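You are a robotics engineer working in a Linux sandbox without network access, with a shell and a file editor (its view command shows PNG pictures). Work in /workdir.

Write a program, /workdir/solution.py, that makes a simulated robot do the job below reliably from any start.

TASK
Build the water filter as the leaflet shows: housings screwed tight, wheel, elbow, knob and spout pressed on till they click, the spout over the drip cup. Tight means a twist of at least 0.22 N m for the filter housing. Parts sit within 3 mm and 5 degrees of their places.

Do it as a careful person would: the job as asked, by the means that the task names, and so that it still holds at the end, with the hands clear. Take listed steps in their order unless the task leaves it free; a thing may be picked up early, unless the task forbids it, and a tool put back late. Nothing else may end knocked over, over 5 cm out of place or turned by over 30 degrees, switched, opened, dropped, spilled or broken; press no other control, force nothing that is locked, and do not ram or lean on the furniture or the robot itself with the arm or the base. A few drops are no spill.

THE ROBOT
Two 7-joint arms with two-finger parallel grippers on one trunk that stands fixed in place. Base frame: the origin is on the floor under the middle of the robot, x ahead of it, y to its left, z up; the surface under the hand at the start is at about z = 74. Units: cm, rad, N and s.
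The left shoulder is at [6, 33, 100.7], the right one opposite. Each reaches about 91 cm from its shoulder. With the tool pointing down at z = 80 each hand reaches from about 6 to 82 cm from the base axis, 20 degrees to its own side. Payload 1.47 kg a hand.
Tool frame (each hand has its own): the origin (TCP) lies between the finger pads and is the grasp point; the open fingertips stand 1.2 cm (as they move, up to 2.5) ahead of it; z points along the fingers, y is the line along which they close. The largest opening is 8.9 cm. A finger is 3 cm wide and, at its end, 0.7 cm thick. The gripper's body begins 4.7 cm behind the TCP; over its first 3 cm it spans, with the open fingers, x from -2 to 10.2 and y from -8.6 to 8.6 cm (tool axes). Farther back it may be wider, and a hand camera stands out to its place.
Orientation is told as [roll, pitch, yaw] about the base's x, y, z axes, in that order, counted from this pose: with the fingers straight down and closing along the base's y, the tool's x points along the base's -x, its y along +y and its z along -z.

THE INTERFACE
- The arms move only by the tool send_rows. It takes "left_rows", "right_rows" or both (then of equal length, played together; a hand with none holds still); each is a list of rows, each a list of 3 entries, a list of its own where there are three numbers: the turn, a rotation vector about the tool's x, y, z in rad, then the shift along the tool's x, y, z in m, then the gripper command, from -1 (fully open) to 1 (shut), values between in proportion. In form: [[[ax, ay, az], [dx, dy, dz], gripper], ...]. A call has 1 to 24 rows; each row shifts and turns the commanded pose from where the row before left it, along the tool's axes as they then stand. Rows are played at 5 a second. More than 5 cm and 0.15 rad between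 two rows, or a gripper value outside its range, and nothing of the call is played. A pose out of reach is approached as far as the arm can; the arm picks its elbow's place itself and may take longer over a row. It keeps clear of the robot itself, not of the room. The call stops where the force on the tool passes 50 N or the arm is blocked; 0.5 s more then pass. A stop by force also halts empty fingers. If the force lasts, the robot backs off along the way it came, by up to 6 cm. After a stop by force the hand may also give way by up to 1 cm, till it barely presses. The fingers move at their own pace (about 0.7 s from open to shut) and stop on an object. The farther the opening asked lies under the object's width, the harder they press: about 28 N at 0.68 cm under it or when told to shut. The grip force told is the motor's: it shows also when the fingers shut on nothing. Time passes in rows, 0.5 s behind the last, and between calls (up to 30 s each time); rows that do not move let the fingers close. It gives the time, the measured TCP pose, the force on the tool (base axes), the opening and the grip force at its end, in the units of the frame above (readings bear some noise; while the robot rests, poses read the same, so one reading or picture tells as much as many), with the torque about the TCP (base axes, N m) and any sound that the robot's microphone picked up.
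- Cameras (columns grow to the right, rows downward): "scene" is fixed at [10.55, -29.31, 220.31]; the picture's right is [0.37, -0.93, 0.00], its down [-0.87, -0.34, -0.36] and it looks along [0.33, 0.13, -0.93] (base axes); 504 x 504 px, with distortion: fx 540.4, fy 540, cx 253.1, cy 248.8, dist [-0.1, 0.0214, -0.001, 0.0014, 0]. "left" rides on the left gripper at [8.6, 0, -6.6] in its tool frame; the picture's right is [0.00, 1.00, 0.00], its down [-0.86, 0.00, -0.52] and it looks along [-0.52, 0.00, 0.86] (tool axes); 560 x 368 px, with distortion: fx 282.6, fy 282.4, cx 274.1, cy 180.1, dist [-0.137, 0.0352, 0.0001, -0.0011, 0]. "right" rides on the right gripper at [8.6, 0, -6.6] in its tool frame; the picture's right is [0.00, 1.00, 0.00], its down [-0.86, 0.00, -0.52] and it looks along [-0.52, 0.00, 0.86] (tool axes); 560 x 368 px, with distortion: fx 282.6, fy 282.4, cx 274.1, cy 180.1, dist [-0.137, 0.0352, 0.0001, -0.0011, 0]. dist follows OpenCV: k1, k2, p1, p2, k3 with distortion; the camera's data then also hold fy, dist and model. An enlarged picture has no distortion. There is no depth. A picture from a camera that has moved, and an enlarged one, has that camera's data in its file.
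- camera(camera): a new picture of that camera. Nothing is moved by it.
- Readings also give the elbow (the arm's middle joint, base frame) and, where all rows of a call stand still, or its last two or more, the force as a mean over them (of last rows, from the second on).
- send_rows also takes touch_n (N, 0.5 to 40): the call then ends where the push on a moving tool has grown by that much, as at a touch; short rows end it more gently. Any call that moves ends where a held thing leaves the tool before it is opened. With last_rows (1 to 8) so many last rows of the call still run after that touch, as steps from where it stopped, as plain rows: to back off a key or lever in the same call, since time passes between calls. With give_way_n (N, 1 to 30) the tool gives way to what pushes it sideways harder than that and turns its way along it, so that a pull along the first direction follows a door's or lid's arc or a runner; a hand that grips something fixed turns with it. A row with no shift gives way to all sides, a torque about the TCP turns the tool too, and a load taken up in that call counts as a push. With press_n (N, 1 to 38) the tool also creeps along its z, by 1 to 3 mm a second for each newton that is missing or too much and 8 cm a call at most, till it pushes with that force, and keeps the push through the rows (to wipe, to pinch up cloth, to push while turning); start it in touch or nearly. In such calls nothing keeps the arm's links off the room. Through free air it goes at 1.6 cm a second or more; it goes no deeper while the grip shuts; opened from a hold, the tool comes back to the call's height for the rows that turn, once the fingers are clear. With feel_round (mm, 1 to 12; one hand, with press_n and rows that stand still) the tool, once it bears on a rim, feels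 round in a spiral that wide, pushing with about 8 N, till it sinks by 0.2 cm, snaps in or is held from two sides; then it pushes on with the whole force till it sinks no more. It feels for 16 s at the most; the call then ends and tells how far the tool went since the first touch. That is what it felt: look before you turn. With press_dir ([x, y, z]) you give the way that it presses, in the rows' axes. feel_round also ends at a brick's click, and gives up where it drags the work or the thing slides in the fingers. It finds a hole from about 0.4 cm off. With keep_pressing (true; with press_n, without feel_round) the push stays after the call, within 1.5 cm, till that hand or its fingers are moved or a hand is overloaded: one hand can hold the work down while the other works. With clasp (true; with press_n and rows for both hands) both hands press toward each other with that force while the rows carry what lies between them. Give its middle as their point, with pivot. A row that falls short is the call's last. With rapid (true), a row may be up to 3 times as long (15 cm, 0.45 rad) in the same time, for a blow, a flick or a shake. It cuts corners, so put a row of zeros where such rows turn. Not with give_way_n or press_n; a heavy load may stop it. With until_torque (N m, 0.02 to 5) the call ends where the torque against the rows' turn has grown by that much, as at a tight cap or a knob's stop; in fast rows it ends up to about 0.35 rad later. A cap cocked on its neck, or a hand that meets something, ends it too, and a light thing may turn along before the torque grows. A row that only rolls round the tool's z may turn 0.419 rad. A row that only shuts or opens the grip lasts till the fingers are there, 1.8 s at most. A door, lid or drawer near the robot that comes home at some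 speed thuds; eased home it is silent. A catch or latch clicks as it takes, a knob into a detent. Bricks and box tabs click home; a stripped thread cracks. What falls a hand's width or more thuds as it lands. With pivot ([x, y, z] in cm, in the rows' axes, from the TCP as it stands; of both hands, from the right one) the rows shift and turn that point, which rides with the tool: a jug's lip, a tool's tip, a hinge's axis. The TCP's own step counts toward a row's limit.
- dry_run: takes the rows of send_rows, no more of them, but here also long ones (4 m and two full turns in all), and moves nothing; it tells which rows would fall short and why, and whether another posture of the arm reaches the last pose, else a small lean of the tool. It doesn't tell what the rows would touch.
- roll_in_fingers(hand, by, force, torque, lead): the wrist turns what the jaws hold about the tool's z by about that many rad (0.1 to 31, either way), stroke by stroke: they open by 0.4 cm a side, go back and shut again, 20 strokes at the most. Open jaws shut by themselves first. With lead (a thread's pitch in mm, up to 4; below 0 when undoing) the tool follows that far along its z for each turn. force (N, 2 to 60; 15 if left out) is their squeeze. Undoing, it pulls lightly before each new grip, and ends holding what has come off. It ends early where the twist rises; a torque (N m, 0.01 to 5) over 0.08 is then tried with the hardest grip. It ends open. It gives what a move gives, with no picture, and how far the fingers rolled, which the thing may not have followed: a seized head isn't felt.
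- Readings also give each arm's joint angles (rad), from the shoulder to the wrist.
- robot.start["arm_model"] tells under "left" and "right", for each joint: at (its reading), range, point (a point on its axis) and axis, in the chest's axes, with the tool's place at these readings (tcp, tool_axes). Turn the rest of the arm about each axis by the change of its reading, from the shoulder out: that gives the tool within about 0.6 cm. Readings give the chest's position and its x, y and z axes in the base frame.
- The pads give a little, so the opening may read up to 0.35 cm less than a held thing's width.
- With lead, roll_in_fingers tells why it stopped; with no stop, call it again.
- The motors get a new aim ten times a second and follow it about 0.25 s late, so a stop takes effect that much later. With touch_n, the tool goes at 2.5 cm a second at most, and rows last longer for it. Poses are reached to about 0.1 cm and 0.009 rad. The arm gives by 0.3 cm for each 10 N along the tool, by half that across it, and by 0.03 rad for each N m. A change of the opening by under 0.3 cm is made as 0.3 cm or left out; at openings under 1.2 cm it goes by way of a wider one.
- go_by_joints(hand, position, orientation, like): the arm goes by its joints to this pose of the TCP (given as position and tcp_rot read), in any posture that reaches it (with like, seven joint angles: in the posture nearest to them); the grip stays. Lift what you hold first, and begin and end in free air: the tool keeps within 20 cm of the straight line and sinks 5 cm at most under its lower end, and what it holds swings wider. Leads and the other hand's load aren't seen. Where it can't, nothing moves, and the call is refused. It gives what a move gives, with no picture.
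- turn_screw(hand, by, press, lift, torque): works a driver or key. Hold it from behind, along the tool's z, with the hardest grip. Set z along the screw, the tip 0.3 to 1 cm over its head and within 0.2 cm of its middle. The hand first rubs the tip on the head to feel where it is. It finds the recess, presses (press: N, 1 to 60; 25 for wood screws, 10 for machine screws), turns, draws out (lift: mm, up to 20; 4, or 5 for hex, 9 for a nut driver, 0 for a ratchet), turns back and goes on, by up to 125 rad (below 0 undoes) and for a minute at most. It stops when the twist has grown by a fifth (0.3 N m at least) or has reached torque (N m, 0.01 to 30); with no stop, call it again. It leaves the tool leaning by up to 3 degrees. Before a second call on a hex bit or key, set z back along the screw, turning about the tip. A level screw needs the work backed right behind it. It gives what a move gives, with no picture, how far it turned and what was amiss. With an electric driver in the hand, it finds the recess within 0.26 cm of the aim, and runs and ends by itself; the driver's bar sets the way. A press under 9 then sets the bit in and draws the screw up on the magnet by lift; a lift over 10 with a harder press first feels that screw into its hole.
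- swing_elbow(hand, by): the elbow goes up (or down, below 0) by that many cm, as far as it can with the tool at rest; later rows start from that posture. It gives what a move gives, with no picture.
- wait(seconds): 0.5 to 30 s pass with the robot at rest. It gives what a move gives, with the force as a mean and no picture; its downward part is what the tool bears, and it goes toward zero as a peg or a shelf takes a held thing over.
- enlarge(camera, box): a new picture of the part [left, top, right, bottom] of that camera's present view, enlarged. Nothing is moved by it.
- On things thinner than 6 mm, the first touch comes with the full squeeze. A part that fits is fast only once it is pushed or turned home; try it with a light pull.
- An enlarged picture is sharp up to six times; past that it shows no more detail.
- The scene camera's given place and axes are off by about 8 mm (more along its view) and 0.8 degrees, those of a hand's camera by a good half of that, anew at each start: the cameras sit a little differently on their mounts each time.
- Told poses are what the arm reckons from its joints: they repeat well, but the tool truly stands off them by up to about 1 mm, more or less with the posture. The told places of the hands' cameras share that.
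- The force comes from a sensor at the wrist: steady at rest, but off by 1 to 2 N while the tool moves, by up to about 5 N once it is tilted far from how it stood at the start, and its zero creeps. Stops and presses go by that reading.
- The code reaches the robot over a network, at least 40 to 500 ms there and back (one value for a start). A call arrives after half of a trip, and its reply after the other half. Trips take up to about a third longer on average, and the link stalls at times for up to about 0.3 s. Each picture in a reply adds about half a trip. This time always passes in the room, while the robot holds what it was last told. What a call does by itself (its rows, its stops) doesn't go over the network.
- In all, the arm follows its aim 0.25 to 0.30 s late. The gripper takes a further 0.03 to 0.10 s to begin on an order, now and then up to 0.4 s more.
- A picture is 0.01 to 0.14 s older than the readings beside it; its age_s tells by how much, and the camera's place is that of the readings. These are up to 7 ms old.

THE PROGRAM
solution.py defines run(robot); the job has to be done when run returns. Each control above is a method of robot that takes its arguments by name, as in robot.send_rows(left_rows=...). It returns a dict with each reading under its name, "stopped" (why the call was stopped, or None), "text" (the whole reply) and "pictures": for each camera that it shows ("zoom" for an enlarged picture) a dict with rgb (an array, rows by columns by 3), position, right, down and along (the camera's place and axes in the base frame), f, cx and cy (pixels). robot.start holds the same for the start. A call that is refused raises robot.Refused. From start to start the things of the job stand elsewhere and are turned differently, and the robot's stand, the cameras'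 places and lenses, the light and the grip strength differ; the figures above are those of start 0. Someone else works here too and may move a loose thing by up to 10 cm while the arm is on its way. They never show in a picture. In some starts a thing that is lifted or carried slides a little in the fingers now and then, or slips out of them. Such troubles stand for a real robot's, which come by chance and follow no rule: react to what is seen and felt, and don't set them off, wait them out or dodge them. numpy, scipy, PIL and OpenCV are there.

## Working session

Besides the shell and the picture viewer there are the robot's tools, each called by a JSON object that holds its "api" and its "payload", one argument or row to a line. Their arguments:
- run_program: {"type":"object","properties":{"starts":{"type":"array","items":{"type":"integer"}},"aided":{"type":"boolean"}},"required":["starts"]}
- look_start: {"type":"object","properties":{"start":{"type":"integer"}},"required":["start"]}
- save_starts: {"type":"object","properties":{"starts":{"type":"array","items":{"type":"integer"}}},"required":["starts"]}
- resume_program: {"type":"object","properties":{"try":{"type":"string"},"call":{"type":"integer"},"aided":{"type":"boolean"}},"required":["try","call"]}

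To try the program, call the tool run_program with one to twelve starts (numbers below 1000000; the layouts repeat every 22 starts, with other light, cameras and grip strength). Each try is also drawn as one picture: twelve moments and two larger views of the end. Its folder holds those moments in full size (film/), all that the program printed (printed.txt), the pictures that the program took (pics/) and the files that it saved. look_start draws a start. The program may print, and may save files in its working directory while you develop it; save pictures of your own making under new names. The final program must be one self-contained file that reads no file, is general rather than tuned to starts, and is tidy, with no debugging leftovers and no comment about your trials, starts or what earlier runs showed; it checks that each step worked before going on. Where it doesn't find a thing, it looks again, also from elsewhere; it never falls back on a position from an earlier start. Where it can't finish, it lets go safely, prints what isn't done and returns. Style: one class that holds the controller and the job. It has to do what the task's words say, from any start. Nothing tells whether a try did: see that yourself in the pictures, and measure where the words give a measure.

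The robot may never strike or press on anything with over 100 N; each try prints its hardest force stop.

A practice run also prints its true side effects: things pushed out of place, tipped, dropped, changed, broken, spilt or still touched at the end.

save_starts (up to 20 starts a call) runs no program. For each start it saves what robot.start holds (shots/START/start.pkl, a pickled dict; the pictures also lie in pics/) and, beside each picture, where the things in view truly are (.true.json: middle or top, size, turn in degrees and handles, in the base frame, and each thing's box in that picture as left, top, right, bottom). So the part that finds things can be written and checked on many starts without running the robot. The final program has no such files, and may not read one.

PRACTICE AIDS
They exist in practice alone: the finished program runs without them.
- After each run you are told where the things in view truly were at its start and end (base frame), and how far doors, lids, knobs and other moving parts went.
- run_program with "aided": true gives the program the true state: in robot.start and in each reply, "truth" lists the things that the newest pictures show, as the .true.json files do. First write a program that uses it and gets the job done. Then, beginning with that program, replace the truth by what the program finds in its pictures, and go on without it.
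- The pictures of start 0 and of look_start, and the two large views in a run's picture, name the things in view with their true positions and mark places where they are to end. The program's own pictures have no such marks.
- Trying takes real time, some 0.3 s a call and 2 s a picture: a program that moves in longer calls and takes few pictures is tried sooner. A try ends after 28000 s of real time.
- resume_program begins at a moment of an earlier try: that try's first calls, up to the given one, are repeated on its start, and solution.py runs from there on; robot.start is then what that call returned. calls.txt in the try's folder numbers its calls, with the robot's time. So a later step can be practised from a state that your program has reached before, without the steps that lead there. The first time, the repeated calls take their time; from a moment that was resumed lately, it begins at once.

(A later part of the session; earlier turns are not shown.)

View /workdir/v/a.png

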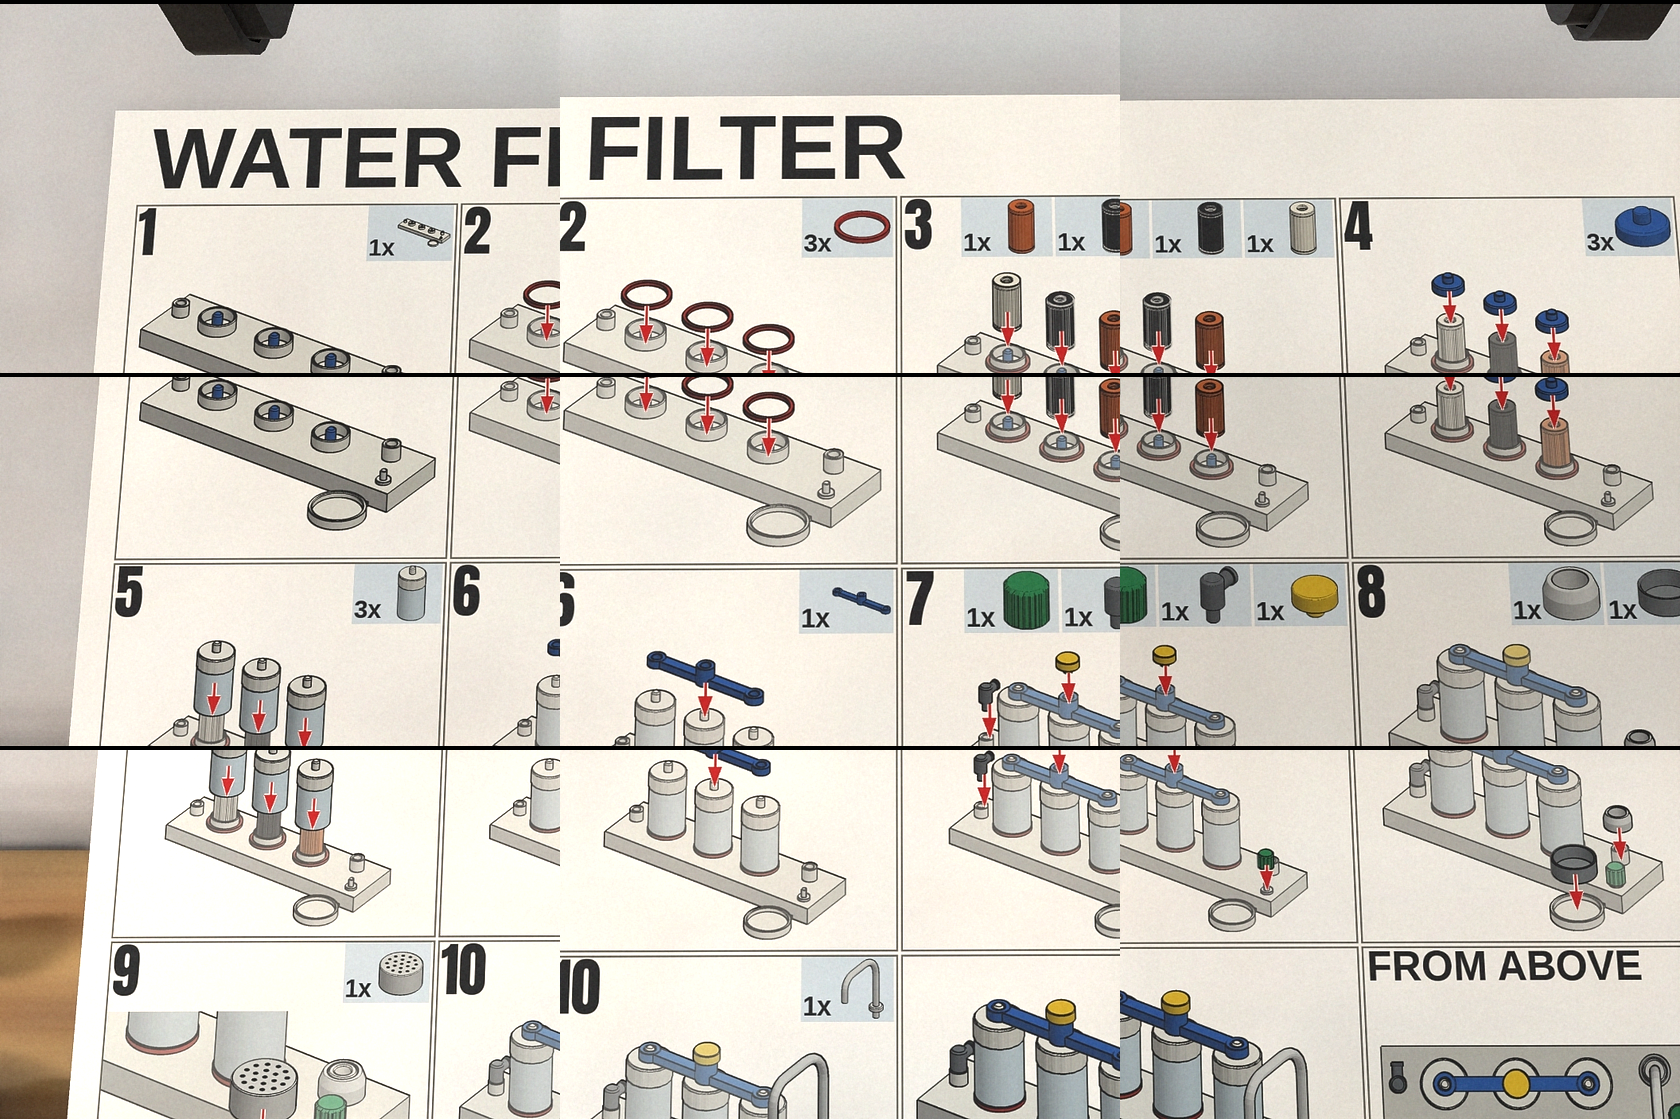

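View /workdir/v/b.png

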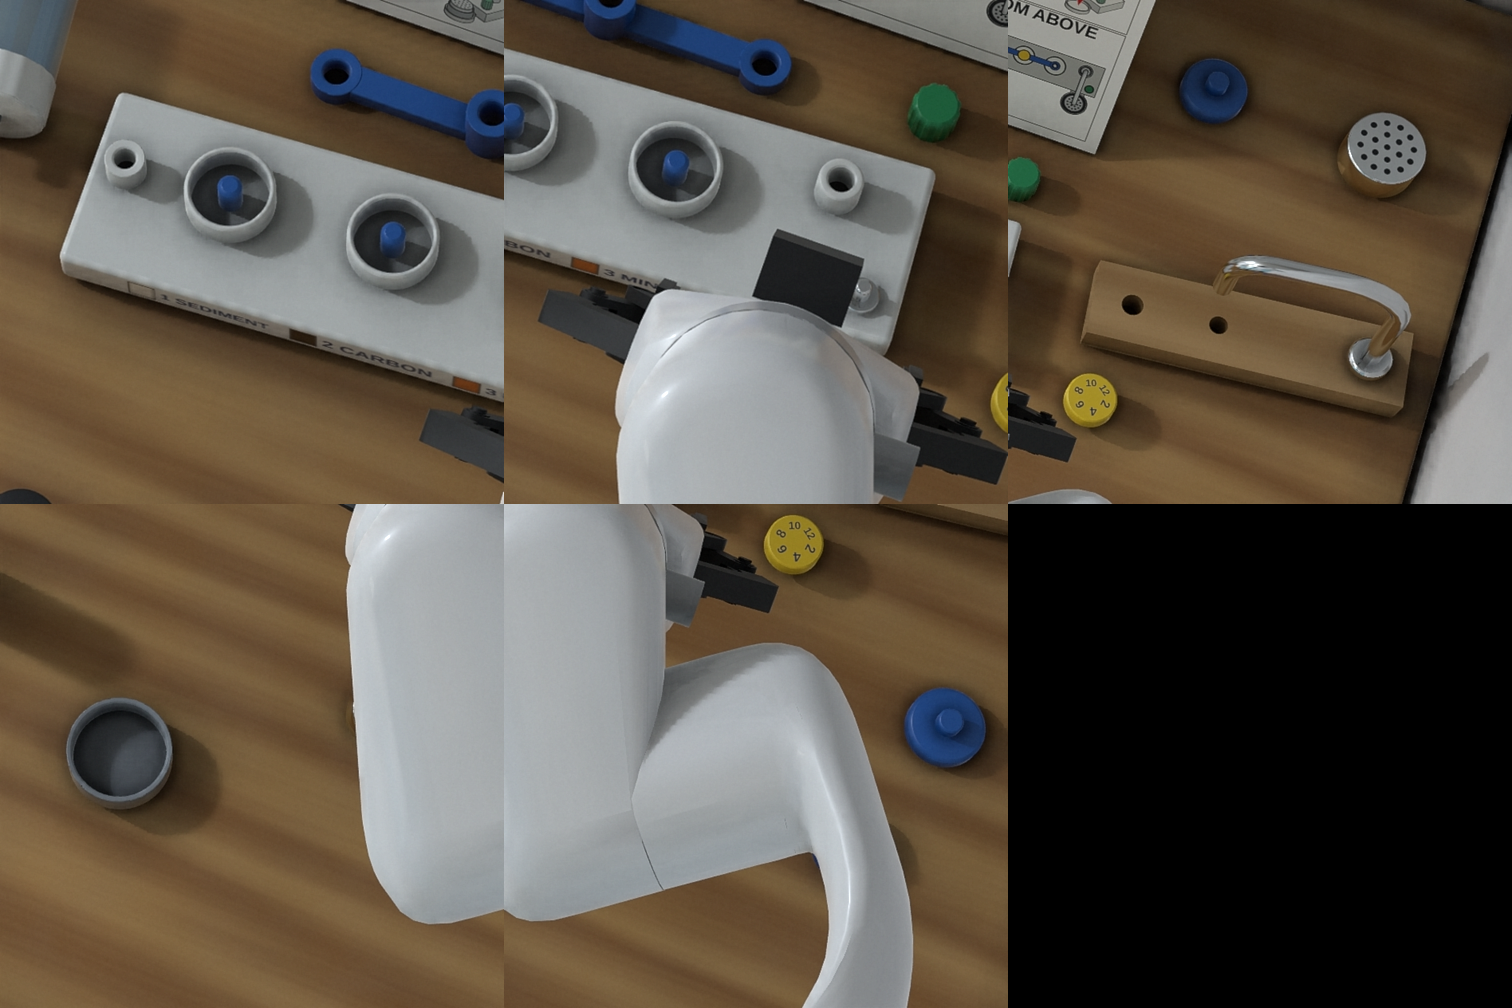

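```bash
cd /workdir; grep -v "name\|^\[(" runs/004_start0/printed.txt | tail -42 | cut -c1-400; python3 - <<'E'
import json
for s in range(20):
    T=json.load(open(f'shots/{s}/pics/000_scene.true.json'))['things']
    c=json.load(open(f'shots/{s}/pics/000_scene.json'))
    print(s,'cam',c['position'],c['f'],' '.join(f"{t['name'].split()[-1][:4] if 'cartridge' not in t['name'][-9:] else t['name'][:3]}({t['centre'][0]:.0f},{t['centre'][1]:.0f}"+(f",y{t['yaw']:.0f}" if t['tilt'] or 'bar' in t['name'] or 'base' in t['name'] else '')+(f",t{t['tilt']}" if t['tilt'] else '')+')' for t in T if 'ring' not in t['name']))
E
```

```text
right_tcp_rot: [0.0, -0.656, 0.005]
right_wrist_force: [0.3, -1.6, 0.5]
right_moment: [0.2, 0.07, 0.14]
right_finger_gap: 8.88
right_grip_force: 0.0
right_joint angles: [1.29, 0.274, -1.044, 1.803, 0.065, 0.569, -2.85]
right_elbow: [13.31, -24.18, 128.19]
right joints allow a turn about the tool's z of: [6.283, -0.349]
chest position: [0.01, -0.0, 100.72]
chest axes: [[1.0, 0.0, 0.0001], [0.0, 1.0, 0.0], [-0.0001, 0.0, 1.0]]
16 ['water filter base', 'sealing ring', 'sediment cartridge', 'cartridge cap', 'sealing ring', 'carbon cartridge', 'cartridge cap', 'sealing ring', 'mineral cartridge', 'cartridge cap', 'top bar', 'spout collar', 'drip cup', 'drip grid', 'filter housing', 'filter housing']
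16 ['water filter base', 'sealing ring', 'sediment cartridge', 'cartridge cap', 'sealing ring', 'carbon cartridge', 'cartridge cap', 'sealing ring', 'mineral cartridge', 'cartridge cap', 'top bar', 'spout collar', 'drip cup', 'drip grid', 'filter housing', 'filter housing']
16 ['water filter base', 'sealing ring', 'sediment cartridge', 'cartridge cap', 'sealing ring', 'carbon cartridge', 'cartridge cap', 'sealing ring', 'mineral cartridge', 'cartridge cap', 'top bar', 'spout collar', 'drip cup', 'drip grid', 'filter housing', 'filter housing']
16 ['water filter base', 'sealing ring', 'sediment cartridge', 'cartridge cap', 'sealing ring', 'carbon cartridge', 'cartridge cap', 'sealing ring', 'mineral cartridge', 'cartridge cap', 'top bar', 'spout collar', 'drip cup', 'drip grid', 'filter housing', 'filter housing']
16 ['water filter base', 'sealing ring', 'sediment cartridge', 'cartridge cap', 'sealing ring', 'carbon cartridge', 'cartridge cap', 'sealing ring', 'mineral cartridge', 'cartridge cap', 'top bar', 'spout collar', 'drip cup', 'drip grid', 'filter housing', 'filter housing']
16 ['water filter base', 'sealing ring', 'sediment cartridge', 'cartridge cap', 'sealing ring', 'carbon cartridge', 'cartridge cap', 'sealing ring', 'mineral cartridge', 'cartridge cap', 'top bar', 'spout collar', 'drip cup', 'drip grid', 'filter housing', 'filter housing']
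16 ['water filter base', 'sealing ring', 'sediment cartridge', 'cartridge cap', 'sealing ring', 'carbon cartridge', 'cartridge cap', 'sealing ring', 'mineral cartridge', 'cartridge cap', 'top bar', 'spout collar', 'drip cup', 'drip grid', 'filter housing', 'filter housing']
16 ['water filter base', 'sealing ring', 'sediment cartridge', 'cartridge cap', 'sealing ring', 'carbon cartridge', 'cartridge cap', 'sealing ring', 'mineral cartridge', 'cartridge cap', 'top bar', 'spout collar', 'drip cup', 'drip grid', 'filter housing', 'filter housing']
16 ['water filter base', 'sealing ring', 'sediment cartridge', 'cartridge cap', 'sealing ring', 'carbon cartridge', 'cartridge cap', 'sealing ring', 'mineral cartridge', 'cartridge cap', 'top bar', 'spout collar', 'drip cup', 'drip grid', 'filter housing', 'filter housing']
t: 9.8
left_position: [30.07, 44.95, 105.09]
left_tcp_rot: [0.0, 0.0, 0.001]
left_wrist_force: [0.0, 0.4, 0.1]
left_moment: [-0.06, 0.01, -0.01]
left_finger_gap: 8.88
left_grip_force: 0.0
left_joint angles: [0.728, -1.1, -0.668, 2.363, -0.595, 1.74, -2.869]
left_elbow: [-9.9, 51.62, 117.7]
right_position: [49.88, -27.83, 107.01]
right_tcp_rot: [0.004, -0.443, 0.008]
right_wrist_force: [-0.1, -1.3, 0.2]
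right_moment: [0.17, 0.01, 0.07]
right_finger_gap: 8.88
right_grip_force: 0.1
right_joint angles: [1.094, -0.665, -0.75, 2.299, -0.702, 1.011, -2.505]
right_elbow: [2.32, -48.02, 126.09]
right joints allow a turn about the tool's z of: [6.283, -0.873]
the right forearm leant on something, up to 34 N
chest position: [0.01, -0.01, 100.72]
chest axes: [[1.0, 0.0, 0.0], [0.0, 1.0, 0.0001], [0.0, -0.0001, 1.0]]
stops so far: 1
stopped in row 7 (right hand): the arm was blocked (forearm on something outside); the commanded pose is now the measured one
0 cam [10.55, -29.31, 220.31] 540.4 base(63,-14,y-86) sed(93,25) cap(87,-40) car(46,-1) cap(48,-47) min(70,26) cap(56,-50) bar(75,-14,y-90) coll(48,-26) cup(40,-13) grid(86,-52) hous(66,20,y3,t90) hous(70,10,y9,t90)
1 cam [9.08, -31.47, 217.54] 551.2 base(61,-8,y-90) sed(44,10) cap(46,-51) car(42,-5) cap(38,-17) min(75,11) cap(47,-27) bar(76,-4,y-89) coll(74,-21) cup(47,-15) grid(56,-42) hous(46,35,y89,t90) hous(84,23,y92,t90)
2 cam [17.41, 65.93, 140.61] 503.4 base(62,-3,y-94) sed(35,25) cap(63,-27) car(48,11) cap(63,-33) min(44,37) cap(63,-44) bar(76,-7,y-86) coll(48,-6) cup(56,-35) grid(41,-41) hous(85,24,y6,t90) hous(87,37,y155,t90)
3 cam [20.97, -23.05, 217.99] 582.2 base(61,-4,y-90) sed(84,22) cap(47,-4) car(38,8) cap(53,-27) min(62,28) cap(38,-29) bar(75,-9,y-98) coll(48,-17) cup(39,-11) grid(46,-43) hous(72,28,y-57,t90) hous(43,31,y-135,t90)
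4 cam [33.23, 6.07, 187.46] 441.1 base(63,-3,y-90) sed(49,22) cap(43,-23) car(42,12) cap(63,-33) min(73,24) cap(38,-42) bar(75,-6,y-86) coll(56,-42) cup(55,-32) grid(47,-36) hous(83,24,y-5,t90) hous(79,36,y22,t90)
5 cam [20.3, 93.22, 169.04] 561.3 base(48,1,y176) sed(42,26) cap(47,-18) car(47,17) cap(52,-33) min(63,21) cap(64,-22) bar(73,-6,y-92) coll(35,-35) cup(85,-33) grid(63,-37) hous(67,34,y-96,t90) hous(89,29,y-88,t90)
6 cam [33.65, 28.36, 180.96] 444.5 base(61,-4,y-90) sed(74,20) cap(47,-19) car(63,31) cap(42,-27) min(38,36) cap(52,-27) bar(74,4,y-99) coll(75,-18) cup(64,-35) grid(80,-31) hous(90,27,y-163,t90) hous(75,32,y36,t90)
7 cam [31.74, 23.1, 181.12] 389.4 base(62,-5,y-92) sed(91,37) cap(60,-28) car(76,29) cap(48,-45) min(69,34) cap(63,-44) bar(75,-5,y-89) coll(46,-14) cup(56,-36) grid(40,-36) hous(86,26,y-141,t90) hous(40,8,y-134,t90)
8 cam [29.33, -22.59, 179.62] 368.0 base(52,0,y-1) sed(87,35) cap(57,-38) car(64,21) cap(83,-34) min(62,15) cap(38,-42) bar(73,-1,y-91) coll(59,-15) cup(91,-32) grid(47,-21) hous(39,25,y141,t90) hous(63,35,y-111,t90)
9 cam [25.06, 79.54, 150.05] 428.0 base(61,-4,y-92) sed(49,32) cap(81,-33) car(42,6) cap(56,-27) min(46,16) cap(61,-35) bar(76,-5,y-92) coll(44,-4) cup(34,-22) grid(43,-36) hous(70,25,y-133,t90) hous(75,37,y160,t90)
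10 cam [-4.78, 154.19, 148.06] 613.4 base(50,2,y-172) sed(74,9) cap(66,-13) car(72,36) cap(84,-34) min(46,23) cap(90,-43) bar(75,-7,y-77) coll(53,-18) cup(48,-43) grid(56,-37) hous(43,35,y115,t90) hous(75,25,y83,t90)
11 cam [33.57, 13.26, 184.46] 411.9 base(63,-8,y97) sed(75,18) cap(36,-16) car(40,-8) cap(64,-34) min(62,36) cap(58,-46) bar(75,-8,y-90) coll(84,-44) cup(55,-36) grid(47,-42) hous(88,29,y145,t90) hous(65,23,y79,t90)
12 cam [-24.89, 71.65, 225.61] 613.4 base(52,-0,y180) sed(69,26) cap(45,-34) car(39,16) cap(50,-15) min(37,38) cap(80,-43) bar(74,-2,y-87) coll(55,-37) cup(46,-24) grid(70,-18) hous(78,29,y83,t90) hous(51,13,y-1,t90)
13 cam [29.88, 21.21, 188.63] 354.7 base(61,-4,y-90) sed(49,36) cap(55,-28) car(38,30) cap(42,-18) min(43,7) cap(62,-36) bar(74,4,y-94) coll(44,-4) cup(41,-28) grid(46,-39) hous(40,18,y-23,t90) hous(70,22,y-85,t90)
14 cam [17.85, -11.49, 213.87] 609.8 base(61,-4,y-90) sed(37,-4) cap(62,-32) car(77,34) cap(79,-34) min(69,25) cap(55,-42) bar(73,-6,y-92) coll(56,-26) cup(48,-36) grid(48,-25) hous(88,28,y29,t90) hous(41,19,y28,t90)
15 cam [29.08, 13.71, 188.09] 373.8 base(61,-4,y-90) sed(44,5) cap(38,-19) car(87,23) cap(46,-18) min(65,22) cap(52,-40) bar(74,-12,y-82) coll(84,-36) cup(39,-39) grid(64,-34) hous(74,15,y-84,t90) hous(87,33,y32,t90)
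16 cam [33.41, -33.94, 182.03] 410.1 base(61,-4,y-90) sed(47,26) cap(46,-22) car(44,7) cap(62,-37) min(67,24) cap(81,-37) bar(73,-10,y-93) coll(88,-28) cup(55,-38) grid(46,-47) hous(68,34,y-3,t90) hous(82,30,y101,t90)
17 cam [20.74, -25.95, 182.86] 417.7 base(61,-8,y-90) sed(79,18) cap(46,-31) car(62,14) cap(46,-42) min(36,27) cap(64,-49) bar(74,-18,y-93) coll(37,-14) cup(46,-9) grid(54,-44) hous(80,10,y-172,t90) hous(86,32,y-95,t90)
18 cam [33.09, -41.71, 178.72] 426.9 base(61,-14,y-90) sed(49,-8) cap(48,-18) car(73,24) cap(55,-53) min(87,15) cap(44,-52) bar(76,-17,y-93) coll(86,-39) cup(42,-36) grid(55,-41) hous(36,18,y30,t90) hous(63,19,y-2,t90)
19 cam [10.34, -2.82, 213.14] 600.6 base(61,-4,y-90) sed(50,41) cap(44,-44) car(44,2) cap(52,-37) min(64,36) cap(75,-20) bar(75,5,y-94) coll(61,-45) cup(46,-23) grid(80,-37) hous(88,33,y159,t90) hous(79,26,y86,t90)
```

```bash
cd /workdir; mkdir -p dev; cat > dev/kin.py <<'E'
import numpy as np
from scipy.spatial.transform import Rotation as Rot
DOWN=np.diag([-1.,1,-1])
def rot(v): return Rot.from_rotvec(v).as_matrix()
def rz(a): return rot([0,0,a])
def ry(a): return rot([0,a,0])
def rx(a): return rot([a,0,0])
def skew(a): return np.array([[0,-a[2],a[1]],[a[2],0,-a[0]],[-a[1],a[0],0]])
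class Arm:
    def __init__(s,start,h):
        m=start['arm_model'][h]; C=np.array(start['chest axes']).T; c=np.array(start['chest position'])
        s.q0=np.array(m['at']); s.rng=np.array(m['range'])
        s.P=np.array(m['point'])@C.T+c; s.A=np.array(m['axis'])@C.T; s.A/=np.linalg.norm(s.A,axis=1)[:,None]
        s.tcp=C@np.array(m['tcp'])+c; s.R=C@np.array(m['tool_axes']).T
        s.K=[skew(a) for a in s.A]
    def fk(s,q):
        R=np.eye(3);t=np.zeros(3);P=[];A=[];F=[]
        for i in range(7):
            P.append(R@s.P[i]+t);A.append(R@s.A[i])
            d=q[i]-s.q0[i];K=s.K[i];Ri=np.eye(3)+np.sin(d)*K+(1-np.cos(d))*K@K
            t=t+R@(s.P[i]-Ri@s.P[i]);R=R@Ri;F.append((R,t))
        return R@s.tcp+t,R@s.R,np.array(P),np.array(A),F
    def ik(s,p,R,q,pref=None,it=100):
        q=np.array(q,float)
        for _ in range(it):
            pp,RR,P,A,_f=s.fk(q)
            e=np.r_[(p-pp)/30,Rot.from_matrix(R@RR.T).as_rotvec()]
            J=np.r_[np.cross(A,pp-P).T/30,A.T]
            Ji=J.T@np.linalg.inv(J@J.T+1e-4*np.eye(6))
            dq=Ji@e
            if pref is not None:
                g=np.zeros(7);g[2]=pref-q[2]
                dq+=(np.eye(7)-Ji@J)@g*1.0
            dq*=min(1,.3/max(1e-9,abs(dq).max()))
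            q=np.clip(q+dq,s.rng[:,0]+.02,s.rng[:,1]-.02)
            if abs(dq).max()<1e-4:break
        return q,np.linalg.norm(e)
E
cat > dev/base0.py <<'E'
import time,os,pickle
class Ex:
    def __init__(s,robot):
        s.robot=robot;s.r=robot.start;s.g={'left':-1,'right':-1};s.log=[]
        s.arm={h:Arm(robot.start if 'arm_model' in robot.start else pickle.load(open('/workdir/shots/0/start.pkl','rb')),h) for h in('left','right')}
    def call(s,name,**k):
        t=time.time();r=getattr(s.robot,name)(**k);s.dt=time.time()-t
        if 'left_position' in r:s.r=r
        return r
    def pose(s,h): return np.array(s.r[h+'_position'],float), Rot.from_euler('xyz',s.r[h+'_tcp_rot']).as_matrix()@DOWN
    def q(s,h): return np.array(s.r[h+'_joint angles'])
    def show(s,h,tag=''):
        r=s.r
        print(tag,'t',r['t'],'dt %.1f'%s.dt,r[h+'_position'],r[h+'_tcp_rot'],'q',r[h+'_joint angles'],'elb',r[h+'_elbow'],'F',r[h+'_wrist_force'],'M',r[h+'_moment'],'gap',r[h+'_finger_gap'],r[h+'_grip_force'],'|',r['stopped'],[l for l in r['text'].split('\n') if ':' not in l or l.startswith(('sound','heard'))])
    def move(s,h,p=None,R=None,g=None,step=4.5,extra=0,**k):
        p0,Ra=s.pose(h); p=p0 if p is None else np.array(p,float); R=Ra if R is None else R
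        if g is not None:s.g[h]=g
        rv=Rot.from_matrix(Ra.T@R).as_rotvec()
        n=int(max(np.ceil(np.linalg.norm(p-p0)/step),np.ceil(np.linalg.norm(rv)/.14),1))
        rows=[];Rc=Ra
        for i in range(n):
            rows.append([list(rv/n),list(Rc.T@(p-p0)/n/100),s.g[h]]); Rc=Rc@rot(rv/n)
        rows+=[[[0,0,0],[0,0,0],s.g[h]]]*extra
        for i in range(0,len(rows),24):
            r=s.call('send_rows',**{h+'_rows':rows[i:i+24]},**k)
            if r['stopped']:break
        s.show(h,'move')
    def jump(s,h,p,R,pref=0.,q=None):
        best=None
        for j7 in (None,-2,0,2):
            q0=s.q(h).copy()
            if j7 is not None:q0[6]=j7
            qq,e=s.arm[h].ik(np.array(p,float),R,q0,pref)
            if e<.01 and(best is None or abs(qq-s.q(h)).sum()<abs(best-s.q(h)).sum()):best=qq
        if best is None: print('no ik',p);return False
        print('like',best.round(3))
        try:s.call('go_by_joints',hand=h,position=list(map(float,p)),orientation=list(Rot.from_matrix(R@DOWN.T).as_euler('xyz')),like=list(best))
        except s.robot.Refused as e: print('refused',e);return False
        s.show(h,'jump');return True
    def pic(s,c,box=None,tag=''):
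        r=s.call('camera',camera=c) if box is None else s.call('enlarge',camera=c,box=[float(b) for b in box])
        p=r['pictures'][c if box is None else 'zoom']
        s.log.append(dict(cam=c,pic=p,tag=tag,box=box,pose=s.pose(c) if c!='scene' else None,r={k:v for k,v in s.r.items() if k not in('pictures','text')},truth=r.get('truth')))
        return p
    def zoom_at(s,c,full,P,size,tag=''):
        d=np.array(P)-full['position'];z=d@full['along'];x,y=d@full['right']/z,d@full['down']/z
        k=full['dist'];r2=x*x+y*y;m=1+k[0]*r2+k[1]*r2*r2
        u,v=full['cx']+full['f']*x*m,full['cy']+full['fy']*y*m
        H,W=full['rgb'].shape[:2];hh=min(size/2/z*full['f'],H/2);hw=hh*W/H
        u=np.clip(u,hw,W-hw);v=np.clip(v,hh,H-hh)
        return s.pic(c,[u-hw,v-hh,u+hw,v+hh],tag)
    def view(s,h,P,dist,yaw,pitch,pref=0.,aim=(0,-.25)):
        """camera looks at P; pitch is the tool's lean"""
        R=rz(yaw)@ry(pitch)@DOWN
        d=R@np.array([-.52,0,.86])+aim[1]*(R@np.array([-.86,0,-.52]));d/=np.linalg.norm(d)
        p=np.array(P)-d*dist-R@np.array([8.6,0,-6.6])
        return s.jump(h,p,R,pref)
    def save(s): pickle.dump(s.log,open('log.pkl','wb'))
E
cat > mk0.sh <<'E'
cat dev/kin.py dev/base0.py $1 > solution.py
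E
cat > dev/e1.py <<'E'
def run(robot):
    s=Ex(robot);print(os.getcwd(),os.path.exists('/workdir/dev/kin.py'),os.cpu_count(),time.time())
    s.jump('right',[45,-22,105],DOWN,0.)
    s.move('right',extra=10)
    s.move('right',[45,-22,95]);s.move('right',[45,-22,105]);s.move('right',[55,-22,105]);s.move('right',[45,-22,105])
    s.move('right',[45,-22,105],DOWN);s.move('right',[45,-22,105],DOWN)
    s.move('right',[45,-22,105],rz(-1.5)@DOWN);s.move('right',[45,-22,105],DOWN)
    s.jump('right',[45,-22,105],DOWN,0.5)
    s.move('right',[45,-22,95]);s.move('right',[45,-22,105]);s.move('right',[55,-22,105]);s.move('right',[45,-22,105])
    s.jump('left',[35,40,105],DOWN,0.)
    s.move('left',[35,40,95]);s.move('left',[45,30,105]);s.move('left',[35,40,105])
    print(s.r['text'])
    s.pic('scene')
    r=robot.dry_run(right_rows=[[[0,0,0],[-.4,0,0],-1]]);print(r['text'],r.keys())
    s.save();print(time.time())
E
sh mk0.sh dev/e1.py
```

```text
(no output)
```

{"api": "run_program", "payload": {
  "starts": [0,1,2,3]
}}

```text
start 0: the program ran to its end; ended at 36 s after 21 calls; force stops 0; side effects: none; picture: runs/005_start0/film.png
truly, at the start (base frame, cm): water filter base middle [62.9, -14.2, 76.4], turned -86.0 degrees; sealing ring middle [47.8, 28.2, 75.4], turned 95.0 degrees; sediment cartridge middle [92.6, 25.4, 77.5], turned 107.0 degrees; cartridge cap middle [86.9, -40.4, 75.1], turned -107.0 degrees; sealing ring middle [48.5, 20.7, 75.4], turned 95.0 degrees; carbon cartridge middle [46.1, -0.8, 77.5], turned 16.0 degrees; cartridge cap middle [48.0, -47.4, 75.1], turned -41.0 degrees; sealing ring middle [49.1, 13.3, 75.4], turned 95.0 degrees; mineral cartridge middle [70.4, 26.5, 77.5], turned 25.0 degrees; cartridge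 cap middle [56.3, -50.3, 75.1], turned -76.0 degrees; top bar middle [75.4, -13.5, 75.4], turned -90.0 degrees; spout collar middle [47.6, -25.9, 75.0], turned -167.0 degrees; drip cup middle [40.2, -13.4, 75.1], turned 115.0 degrees; drip grid middle [86.0, -51.9, 75.3], turned 15.0 degrees; filter housing middle [65.8, 19.6, 76.7], turned 3.0 degrees; filter housing middle [70.3, 10.4, 76.7], turned 9.0 degrees
truly, at the end (base frame, cm): water filter base middle [62.9, -14.2, 76.4], turned -86.0 degrees; sealing ring middle [47.8, 28.2, 75.4], turned 95.0 degrees; sediment cartridge middle [92.6, 25.4, 77.5], turned 107.0 degrees; cartridge cap middle [86.9, -40.4, 75.1], turned -107.0 degrees; sealing ring middle [48.5, 20.7, 75.4], turned 95.0 degrees; carbon cartridge middle [46.1, -0.8, 77.5], turned 16.0 degrees; cartridge cap middle [48.0, -47.4, 75.1], turned -41.0 degrees; sealing ring middle [49.1, 13.3, 75.4], turned 95.0 degrees; mineral cartridge middle [70.4, 26.5, 77.5], turned 25.0 degrees; cartridge cap middle [56.3, -50.3, 75.1], turned -76.0 degrees; top bar middle [75.4, -13.5, 75.4], turned -90.0 degrees; spout collar middle [47.6, -25.9, 75.0], turned -167.0 degrees; drip cup middle [40.2, -13.4, 75.1], turned 115.0 degrees; drip grid middle [86.0, -51.9, 75.3], turned 15.0 degrees; filter housing middle [65.8, 19.6, 76.7], turned 3.0 degrees; filter housing middle [70.3, 10.4, 76.7], turned 9.0 degrees
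t 0.4 [44.95, -21.98, 104.92] [0.0, 0.0, -0.002] q [-0.202, -0.279, 0.417, 2.066, 0.115, 1.333, -2.967] elb [3.01, -30.2, 130.19] F [-0.2, -0.1, -0.5] M [0.01, -0.03, 0.0] gap 8.88 0.0 | None []
move t 23.0 dt 0.6 [54.99, -21.92, 105.16] [0.0, 0.002, 0.0] q [-0.197, 0.086, 0.442, 1.705, -0.038, 1.36, -2.89] elb [13.52, -32.19, 129.49] F [-0.1, -0.1, 0.0] M [0.02, -0.01, -0.01] gap 8.88 0.0 | None []
move t 24.2 dt 0.5 [44.93, -22.06, 104.88] [0.0, 0.0, -0.002] q [-0.258, -0.288, 0.463, 2.068, 0.131, 1.333, -2.983] elb [2.91, -29.81, 130.11] F [0.1, 0.1, -0.2] M [-0.01, 0.03, -0.01] gap 8.88 0.0 | None []
like [-0.236 -0.623 -0.     2.356 -0.     1.408  2.905]
jump t 31.3 dt 2.0 [34.95, 39.99, 104.98] [0.005, -0.002, -0.002] q [-0.248, -0.627, 0.01, 2.358, 0.002, 1.407, 2.901] elb [-6.49, 29.81, 127.49] F [0.1, 0.0, 0.0] M [0.02, 0.03, 0.0] gap 8.88 0.1 | None []
move t 32.6 dt 0.6 [34.99, 39.96, 94.97] [0.005, 0.0, -0.003] q [-0.236, -0.59, 0.002, 2.623, -0.003, 1.108, 2.908] elb [-5.59, 30.19, 128.02] F [-0.1, 0.2, 0.2] M [-0.02, -0.03, 0.01] gap 8.88 0.0 | None []
move t 34.3 dt 0.5 [45.07, 30.07, 105.03] [-0.003, 0.0, 0.0] q [-0.525, -0.346, 0.506, 2.101, 0.173, 1.349, 3.06] elb [2.39, 27.99, 129.81] F [0.0, 0.1, 0.0] M [-0.01, -0.01, 0.0] gap 8.88 0.0 | None []
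move t 35.9 dt 0.5 [34.97, 39.99, 105.09] [-0.003, -0.002, 0.0] q [-0.564, -0.646, 0.236, 2.351, 0.147, 1.424, 2.745] elb [-4.8, 24.71, 127.19] F [0.0, 0.2, 0.1] M [-0.02, -0.01, -0.01] gap 8.88 0.1 | None []
t: 35.9
left_position: [34.97, 39.99, 105.09]
left_tcp_rot: [-0.003, -0.002, 0.0]
left_wrist_force: [0.0, 0.2, 0.1]
left_moment: [-0.02, -0.01, -0.01]
left_finger_gap: 8.88
left_grip_force: 0.1
left_joint angles: [-0.564, -0.646, 0.236, 2.351, 0.147, 1.424, 2.745]
left_elbow: [-4.8, 24.71, 127.19]
right_position: [44.97, -22.06, 104.94]
right_tcp_rot: [0.0, 0.002, 0.0]
right_wrist_force: [-0.1, 0.1, -0.1]
right_moment: [-0.02, -0.01, 0.0]
right_finger_gap: 8.88
right_grip_force: 0.1
right_joint angles: [-0.257, -0.284, 0.463, 2.065, 0.129, 1.337, -2.983]
right_elbow: [3.01, -29.81, 130.1]
left joints allow a turn about the tool's z of: [6.283, -1.571]
chest position: [0.01, -0.0, 100.72]
chest axes: [[1.0, 0.0001, 0.0], [-0.0001, 1.0, 0.0], [0.0, 0.0, 1.0]]
right hand would fall short: row 1 (row 1: the arm is stretched; short by 14.2 cm and 0.0 rad; no clear posture reaches the last pose from here) dict_keys(['stopped', 'text', 'right hand would fall short', 'pictures'])
1798211478.396572

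start 1: the program ran to its end; ended at 38 s after 21 calls; force stops 0; side effects: none; picture: runs/005_start1/film.png
truly, at the start (base frame, cm): water filter base middle [61.4, -8.5, 76.4], turned -90.0 degrees; sealing ring middle [56.0, 32.5, 75.4], turned 88.0 degrees; sediment cartridge middle [43.9, 10.4, 77.5], turned 54.0 degrees; cartridge cap middle [46.4, -50.7, 75.1], turned 31.0 degrees; sealing ring middle [55.8, 25.0, 75.4], turned 88.0 degrees; carbon cartridge middle [42.2, -4.8, 77.5], turned 167.0 degrees; cartridge cap middle [38.0, -17.4, 75.1], turned -134.0 degrees; sealing ring middle [55.6, 17.5, 75.4], turned 88.0 degrees; mineral cartridge middle [74.8, 11.0, 77.5], turned -68.0 degrees; cartridge cap middle [46.8, -27.4, 75.1], turned 96.0 degrees; top bar middle [76.3, -4.5, 75.4], turned -89.0 degrees; spout collar middle [74.2, -20.6, 75.0], turned 111.0 degrees; drip cup middle [46.7, -15.2, 75.1], turned -94.0 degrees; drip grid middle [55.9, -42.0, 75.3], turned 74.0 degrees; filter housing middle [46.3, 34.6, 76.7], turned 89.0 degrees; filter housing middle [84.4, 23.4, 76.7], turned 92.0 degrees
truly, at the end (base frame, cm): water filter base middle [61.4, -8.5, 76.4], turned -90.0 degrees; sealing ring middle [56.0, 32.5, 75.4], turned 88.0 degrees; sediment cartridge middle [43.9, 10.4, 77.5], turned 54.0 degrees; cartridge cap middle [46.4, -50.7, 75.1], turned 31.0 degrees; sealing ring middle [55.8, 25.0, 75.4], turned 88.0 degrees; carbon cartridge middle [42.2, -4.8, 77.5], turned 167.0 degrees; cartridge cap middle [38.0, -17.4, 75.1], turned -134.0 degrees; sealing ring middle [55.6, 17.5, 75.4], turned 88.0 degrees; mineral cartridge middle [74.8, 11.0, 77.5], turned -68.0 degrees; cartridge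 cap middle [46.8, -27.4, 75.1], turned 96.0 degrees; top bar middle [76.3, -4.5, 75.4], turned -89.0 degrees; spout collar middle [74.2, -20.6, 75.0], turned 111.0 degrees; drip cup middle [46.7, -15.2, 75.1], turned -94.0 degrees; drip grid middle [55.9, -42.0, 75.3], turned 74.0 degrees; filter housing middle [46.3, 34.6, 76.7], turned 89.0 degrees; filter housing middle [84.4, 23.4, 76.7], turned 92.0 degrees

move t 22.4 dt 0.4 [44.91, -22.02, 104.92] [0.0, 0.0, -0.002] q [-0.202, -0.281, 0.417, 2.068, 0.117, 1.333, -2.969] elb [3.01, -30.2, 130.2] F [-0.3, 0.0, -0.1] M [0.0, -0.04, 0.01] gap 8.88 0.0 | None []
move t 23.7 dt 0.4 [55.08, -21.92, 105.1] [0.0, 0.003, 0.0] q [-0.197, 0.093, 0.442, 1.7, -0.038, 1.363, -2.89] elb [13.7, -32.3, 129.41] F [-0.5, 0.2, 0.2] M [-0.02, -0.08, 0.0] gap 8.88 0.0 | None []
move t 25.2 dt 0.6 [44.96, -22.09, 104.92] [0.0, 0.0, 0.0] q [-0.264, -0.286, 0.468, 2.066, 0.131, 1.335, -2.985] elb [2.92, -29.7, 130.11] F [-0.3, 0.3, 0.2] M [-0.03, -0.05, 0.0] gap 8.88 0.0 | None []
like [-0.236 -0.622 -0.     2.355 -0.     1.408  2.905]
jump t 32.5 dt 1.9 [34.99, 40.02, 104.98] [-0.002, -0.003, -0.002] q [-0.25, -0.627, 0.009, 2.36, 0.007, 1.405, 2.894] elb [-6.51, 29.79, 127.51] F [0.2, -0.1, 0.2] M [0.03, 0.04, 0.0] gap 8.88 0.1 | None []
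move t 33.8 dt 0.6 [34.95, 39.97, 95.09] [-0.002, 0.0, -0.003] q [-0.241, -0.592, 0.003, 2.62, 0.003, 1.112, 2.899] elb [-5.6, 30.1, 127.91] F [0.3, -0.1, 0.5] M [0.02, 0.04, 0.01] gap 8.88 0.0 | None []
move t 35.4 dt 0.5 [45.07, 30.04, 104.88] [-0.002, 0.0, -0.003] q [-0.527, -0.347, 0.511, 2.107, 0.173, 1.344, 3.058] elb [2.39, 27.89, 129.81] F [0.3, -0.1, 0.2] M [0.02, 0.04, 0.0] gap 8.88 0.0 | None []
move t 37.1 dt 0.5 [34.93, 39.92, 105.02] [-0.002, -0.002, -0.002] q [-0.564, -0.649, 0.239, 2.354, 0.147, 1.422, 2.745] elb [-4.9, 24.71, 127.1] F [0.0, -0.4, 0.3] M [0.06, -0.02, 0.0] gap 8.88 0.0 | None []
t: 37.1
left_position: [34.93, 39.92, 105.02]
left_tcp_rot: [-0.002, -0.002, -0.002]
left_wrist_force: [0.0, -0.4, 0.3]
left_moment: [0.06, -0.02, 0.0]
left_finger_gap: 8.88
left_grip_force: 0.0
left_joint angles: [-0.564, -0.649, 0.239, 2.354, 0.147, 1.422, 2.745]
left_elbow: [-4.9, 24.71, 127.1]
right_position: [44.97, -22.07, 104.93]
right_tcp_rot: [0.0, 0.002, 0.0]
right_wrist_force: [-0.4, -0.2, -0.1]
right_moment: [0.03, -0.06, 0.0]
right_finger_gap: 8.88
right_grip_force: 0.0
right_joint angles: [-0.264, -0.286, 0.468, 2.065, 0.131, 1.337, -2.985]
right_elbow: [3.0, -29.7, 130.09]
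left joints allow a turn about the tool's z of: [6.283, -1.571]
chest position: [0.0, -0.01, 100.71]
chest axes: [[1.0, 0.0001, 0.0], [-0.0001, 1.0, 0.0], [0.0, 0.0, 1.0]]
right hand would fall short: row 1 (row 1: the arm is stretched; short by 14.2 cm and 0.0 rad; no clear posture reaches the last pose from here) dict_keys(['stopped', 'text', 'right hand would fall short', 'pictures'])
1798211478.833338

start 2: the program ran to its end; ended at 41 s after 21 calls; force stops 0; side effects: none; picture: runs/005_start2/film.png
truly, at the start (base frame, cm): water filter base middle [62.2, -2.7, 76.4], turned -94.0 degrees; sealing ring middle [54.4, 35.5, 75.4], turned 90.0 degrees; sediment cartridge middle [34.9, 24.6, 77.5], turned -12.0 degrees; cartridge cap middle [62.9, -27.4, 75.1], turned -177.0 degrees; sealing ring middle [54.4, 28.0, 75.4], turned 90.0 degrees; carbon cartridge middle [48.5, 10.9, 77.5], turned 78.0 degrees; cartridge cap middle [62.8, -33.3, 75.1], turned 180.0 degrees; sealing ring middle [54.4, 20.5, 75.4], turned 90.0 degrees; mineral cartridge middle [43.9, 36.6, 77.5], turned -96.0 degrees; cartridge cap middle [62.6, -44.4, 75.1], turned -147.0 degrees; top bar middle [75.7, -7.0, 75.4], turned -86.0 degrees; spout collar middle [48.0, -5.6, 75.0], turned 178.0 degrees; drip cup middle [56.0, -35.4, 75.1], turned 94.0 degrees; drip grid middle [41.2, -41.4, 75.3], turned 150.0 degrees; filter housing middle [85.2, 24.2, 76.7], turned 6.0 degrees; filter housing middle [86.6, 37.1, 76.7], turned 155.0 degrees
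truly, at the end (base frame, cm): water filter base middle [62.2, -2.7, 76.4], turned -94.0 degrees; sealing ring middle [54.4, 35.5, 75.4], turned 90.0 degrees; sediment cartridge middle [34.9, 24.6, 77.5], turned -12.0 degrees; cartridge cap middle [62.9, -27.4, 75.1], turned -177.0 degrees; sealing ring middle [54.4, 28.0, 75.4], turned 90.0 degrees; carbon cartridge middle [48.5, 10.9, 77.5], turned 78.0 degrees; cartridge cap middle [62.8, -33.3, 75.1], turned 180.0 degrees; sealing ring middle [54.4, 20.5, 75.4], turned 90.0 degrees; mineral cartridge middle [43.9, 36.6, 77.5], turned -96.0 degrees; cartridge cap middle [62.6, -44.4, 75.1], turned -147.0 degrees; top bar middle [75.7, -7.0, 75.4], turned -86.0 degrees; spout collar middle [48.0, -5.6, 75.0], turned 178.0 degrees; drip cup middle [56.0, -35.4, 75.1], turned 94.0 degrees; drip grid middle [41.2, -41.4, 75.3], turned 150.0 degrees; filter housing middle [85.2, 24.2, 76.7], turned 6.0 degrees; filter housing middle [86.6, 37.1, 76.7], turned 155.0 degrees
 t 24.6 dt 0.6 [44.99, -22.03, 104.97] [0.0, 0.002, -0.004] q [-0.253, -0.283, 0.459, 2.061, 0.127, 1.339, -2.978] elb [3.0, -29.8, 130.08] F [0.3, 0.5, -0.5] M [-0.08, 0.06, 0.01] gap 8.88 0.0 | None []
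move t 26.1 dt 0.4 [55.11, -21.93, 105.15] [0.0, 0.004, -0.002] q [-0.244, 0.096, 0.492, 1.696, -0.045, 1.365, -2.883] elb [13.79, -32.39, 129.42] F [0.2, 0.5, 0.0] M [-0.06, 0.02, 0.0] gap 8.88 0.1 | None []
move t 27.8 dt 0.5 [44.93, -22.06, 104.92] [0.0, 0.0, -0.004] q [-0.234, -0.284, 0.443, 2.066, 0.124, 1.335, -2.974] elb [2.91, -29.98, 130.2] F [0.3, 0.2, -0.1] M [-0.03, 0.05, -0.01] gap 8.88 0.1 | None []
like [-0.236 -0.622 -0.     2.355 -0.     1.409  2.905]
jump t 34.9 dt 1.8 [34.96, 40.02, 104.98] [-0.002, -0.005, 0.002] q [-0.241, -0.628, 0.002, 2.36, 0.003, 1.405, 2.902] elb [-6.59, 29.9, 127.51] F [0.0, -0.1, 0.1] M [0.03, 0.01, 0.0] gap 8.88 0.0 | None []
move t 36.5 dt 0.6 [34.91, 39.97, 95.0] [0.0, 0.002, 0.002] q [-0.257, -0.592, 0.017, 2.621, 0.012, 1.112, 2.896] elb [-5.52, 29.9, 128.0] F [0.0, 0.1, -0.2] M [0.0, -0.01, 0.0] gap 8.88 0.0 | None []
move t 38.1 dt 0.5 [45.05, 29.99, 104.96] [0.002, 0.002, 0.002] q [-0.527, -0.346, 0.513, 2.103, 0.171, 1.347, 3.065] elb [2.4, 27.88, 129.82] F [0.1, 0.1, 0.1] M [-0.02, 0.01, 0.0] gap 8.88 0.0 | None []
move t 40.0 dt 0.6 [34.95, 40.02, 105.02] [0.0, -0.002, 0.002] q [-0.564, -0.649, 0.237, 2.354, 0.145, 1.421, 2.749] elb [-4.89, 24.69, 127.1] F [0.1, -0.1, 0.2] M [0.04, 0.02, -0.03] gap 8.88 0.1 | None []
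t: 40.0
left_position: [34.95, 40.02, 105.02]
left_tcp_rot: [0.0, -0.002, 0.002]
left_wrist_force: [0.1, -0.1, 0.2]
left_moment: [0.04, 0.02, -0.03]
left_finger_gap: 8.88
left_grip_force: 0.1
left_joint angles: [-0.564, -0.649, 0.237, 2.354, 0.145, 1.421, 2.749]
left_elbow: [-4.89, 24.69, 127.1]
right_position: [44.93, -22.05, 104.91]
right_tcp_rot: [0.0, 0.002, -0.002]
right_wrist_force: [0.2, 0.2, -0.1]
right_moment: [-0.02, 0.04, 0.01]
right_finger_gap: 8.88
right_grip_force: 0.1
right_joint angles: [-0.234, -0.283, 0.443, 2.066, 0.124, 1.335, -2.974]
right_elbow: [3.0, -30.01, 130.2]
left joints allow a turn about the tool's z of: [6.283, -1.571]
chest position: [-0.0, 0.0, 100.7]
chest axes: [[1.0, 0.0001, 0.0], [-0.0001, 1.0, 0.0], [0.0, 0.0, 1.0]]
right hand would fall short: row 1 (row 1: the arm is stretched; short by 14.2 cm and 0.0 rad; no clear posture reaches the last pose from here) dict_keys(['stopped', 'text', 'right hand would fall short', 'pictures'])
1798211479.9592588

start 3: the program ran to its end; ended at 35 s after 21 calls; force stops 0; side effects: none; picture: runs/005_start3/film.png
truly, at the start (base frame, cm): water filter base middle [61.4, -3.5, 76.4], turned -90.0 degrees; sealing ring middle [54.4, 35.5, 75.4], turned 90.0 degrees; sediment cartridge middle [83.6, 21.8, 77.5], turned -102.0 degrees; cartridge cap middle [47.3, -4.4, 75.1], turned 124.0 degrees; sealing ring middle [54.4, 28.0, 75.4], turned 90.0 degrees; carbon cartridge middle [37.7, 8.1, 77.5], turned 68.0 degrees; cartridge cap middle [53.1, -26.7, 75.1], turned -171.0 degrees; sealing ring middle [54.4, 20.5, 75.4], turned 90.0 degrees; mineral cartridge middle [61.6, 27.9, 77.5], turned 55.0 degrees; cartridge cap middle [37.9, -29.4, 75.1], turned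 109.0 degrees; top bar middle [74.6, -8.7, 75.4], turned -98.0 degrees; spout collar middle [47.6, -16.8, 75.0], turned -6.0 degrees; drip cup middle [38.7, -10.9, 75.1], turned 10.0 degrees; drip grid middle [45.7, -43.0, 75.3], turned -75.0 degrees; filter housing middle [72.0, 28.3, 76.7], turned -57.0 degrees; filter housing middle [43.2, 31.3, 76.7], turned -135.0 degrees
truly, at the end (base frame, cm): water filter base middle [61.4, -3.5, 76.4], turned -90.0 degrees; sealing ring middle [54.4, 35.5, 75.4], turned 90.0 degrees; sediment cartridge middle [83.6, 21.8, 77.5], turned -102.0 degrees; cartridge cap middle [47.3, -4.4, 75.1], turned 124.0 degrees; sealing ring middle [54.4, 28.0, 75.4], turned 90.0 degrees; carbon cartridge middle [37.7, 8.1, 77.5], turned 68.0 degrees; cartridge cap middle [53.1, -26.7, 75.1], turned -171.0 degrees; sealing ring middle [54.4, 20.5, 75.4], turned 90.0 degrees; mineral cartridge middle [61.6, 27.9, 77.5], turned 55.0 degrees; cartridge cap middle [37.9, -29.4, 75.1], turned 109.0 degrees; top bar middle [74.6, -8.7, 75.4], turned -98.0 degrees; spout collar middle [47.6, -16.8, 75.0], turned -6.0 degrees; drip cup middle [38.7, -10.9, 75.1], turned 10.0 degrees; drip grid middle [45.7, -43.0, 75.3], turned -75.0 degrees; filter housing middle [72.0, 28.3, 76.7], turned -57.0 degrees; filter housing middle [43.2, 31.3, 76.7], turned -135.0 degrees

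move t 21.3 dt 0.4 [44.98, -21.97, 105.08] [0.002, 0.0, -0.002] q [-0.244, -0.283, 0.452, 2.061, 0.127, 1.339, -2.978] elb [3.0, -29.9, 130.2] F [0.0, 0.3, 0.1] M [-0.03, 0.01, -0.01] gap 8.88 0.1 | None []
move t 22.6 dt 0.3 [55.06, -21.97, 104.93] [0.002, 0.001, -0.002] q [-0.239, 0.093, 0.483, 1.707, -0.04, 1.356, -2.889] elb [13.71, -32.39, 129.39] F [0.1, 0.7, 0.6] M [-0.1, 0.0, 0.0] gap 8.88 0.1 | None []
move t 23.8 dt 0.5 [44.98, -22.11, 104.91] [0.002, 0.0, -0.002] q [-0.229, -0.283, 0.436, 2.066, 0.124, 1.333, -2.976] elb [3.03, -30.01, 130.21] F [0.0, 0.3, 0.3] M [-0.03, 0.02, 0.0] gap 8.88 0.0 | None []
like [-0.237 -0.623 -0.     2.355 -0.     1.41   2.904]
jump t 30.8 dt 1.8 [34.96, 40.05, 105.03] [0.0, -0.002, 0.002] q [-0.251, -0.625, 0.009, 2.358, 0.005, 1.407, 2.899] elb [-6.49, 29.8, 127.49] F [-0.3, -0.2, -0.2] M [0.03, -0.04, 0.01] gap 8.88 0.0 | None []
move t 32.0 dt 0.5 [35.02, 39.95, 94.98] [0.0, 0.0, 0.0] q [-0.239, -0.586, 0.003, 2.62, 0.002, 1.108, 2.904] elb [-5.49, 30.2, 128.0] F [-0.4, -0.2, 0.1] M [0.04, -0.06, 0.0] gap 8.88 0.0 | None []
move t 33.5 dt 0.4 [44.97, 29.92, 105.0] [0.0, 0.0, 0.0] q [-0.525, -0.349, 0.511, 2.105, 0.173, 1.349, 3.063] elb [2.3, 27.89, 129.8] F [-0.4, 0.2, 0.1] M [-0.03, -0.05, 0.0] gap 8.88 0.0 | None []
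move t 35.1 dt 0.4 [35.01, 40.05, 104.96] [-0.001, -0.003, 0.0] q [-0.564, -0.648, 0.237, 2.356, 0.147, 1.417, 2.747] elb [-4.78, 24.69, 127.2] F [-0.4, -0.2, -0.1] M [0.03, -0.06, 0.0] gap 8.88 0.0 | None []
t: 35.1
left_position: [35.01, 40.05, 104.96]
left_tcp_rot: [-0.001, -0.003, 0.0]
left_wrist_force: [-0.4, -0.2, -0.1]
left_moment: [0.03, -0.06, 0.0]
left_finger_gap: 8.88
left_grip_force: 0.0
left_joint angles: [-0.564, -0.648, 0.237, 2.356, 0.147, 1.417, 2.747]
left_elbow: [-4.78, 24.69, 127.2]
right_position: [45.0, -22.02, 104.97]
right_tcp_rot: [0.002, 0.001, 0.0]
right_wrist_force: [0.2, 0.2, 0.2]
right_moment: [-0.03, 0.02, 0.0]
right_finger_gap: 8.88
right_grip_force: 0.0
right_joint angles: [-0.227, -0.281, 0.436, 2.063, 0.122, 1.335, -2.976]
right_elbow: [3.1, -30.0, 130.21]
left joints allow a turn about the tool's z of: [6.283, -1.571]
chest position: [0.02, -0.01, 100.68]
chest axes: [[1.0, 0.0001, 0.0], [-0.0001, 1.0, 0.0], [0.0, 0.0, 1.0]]
right hand would fall short: row 1 (row 1: the arm is stretched; short by 14.1 cm and 0.0 rad; no clear posture reaches the last pose from here) dict_keys(['stopped', 'text', 'right hand would fall short', 'pictures'])
1798211477.9022605
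```

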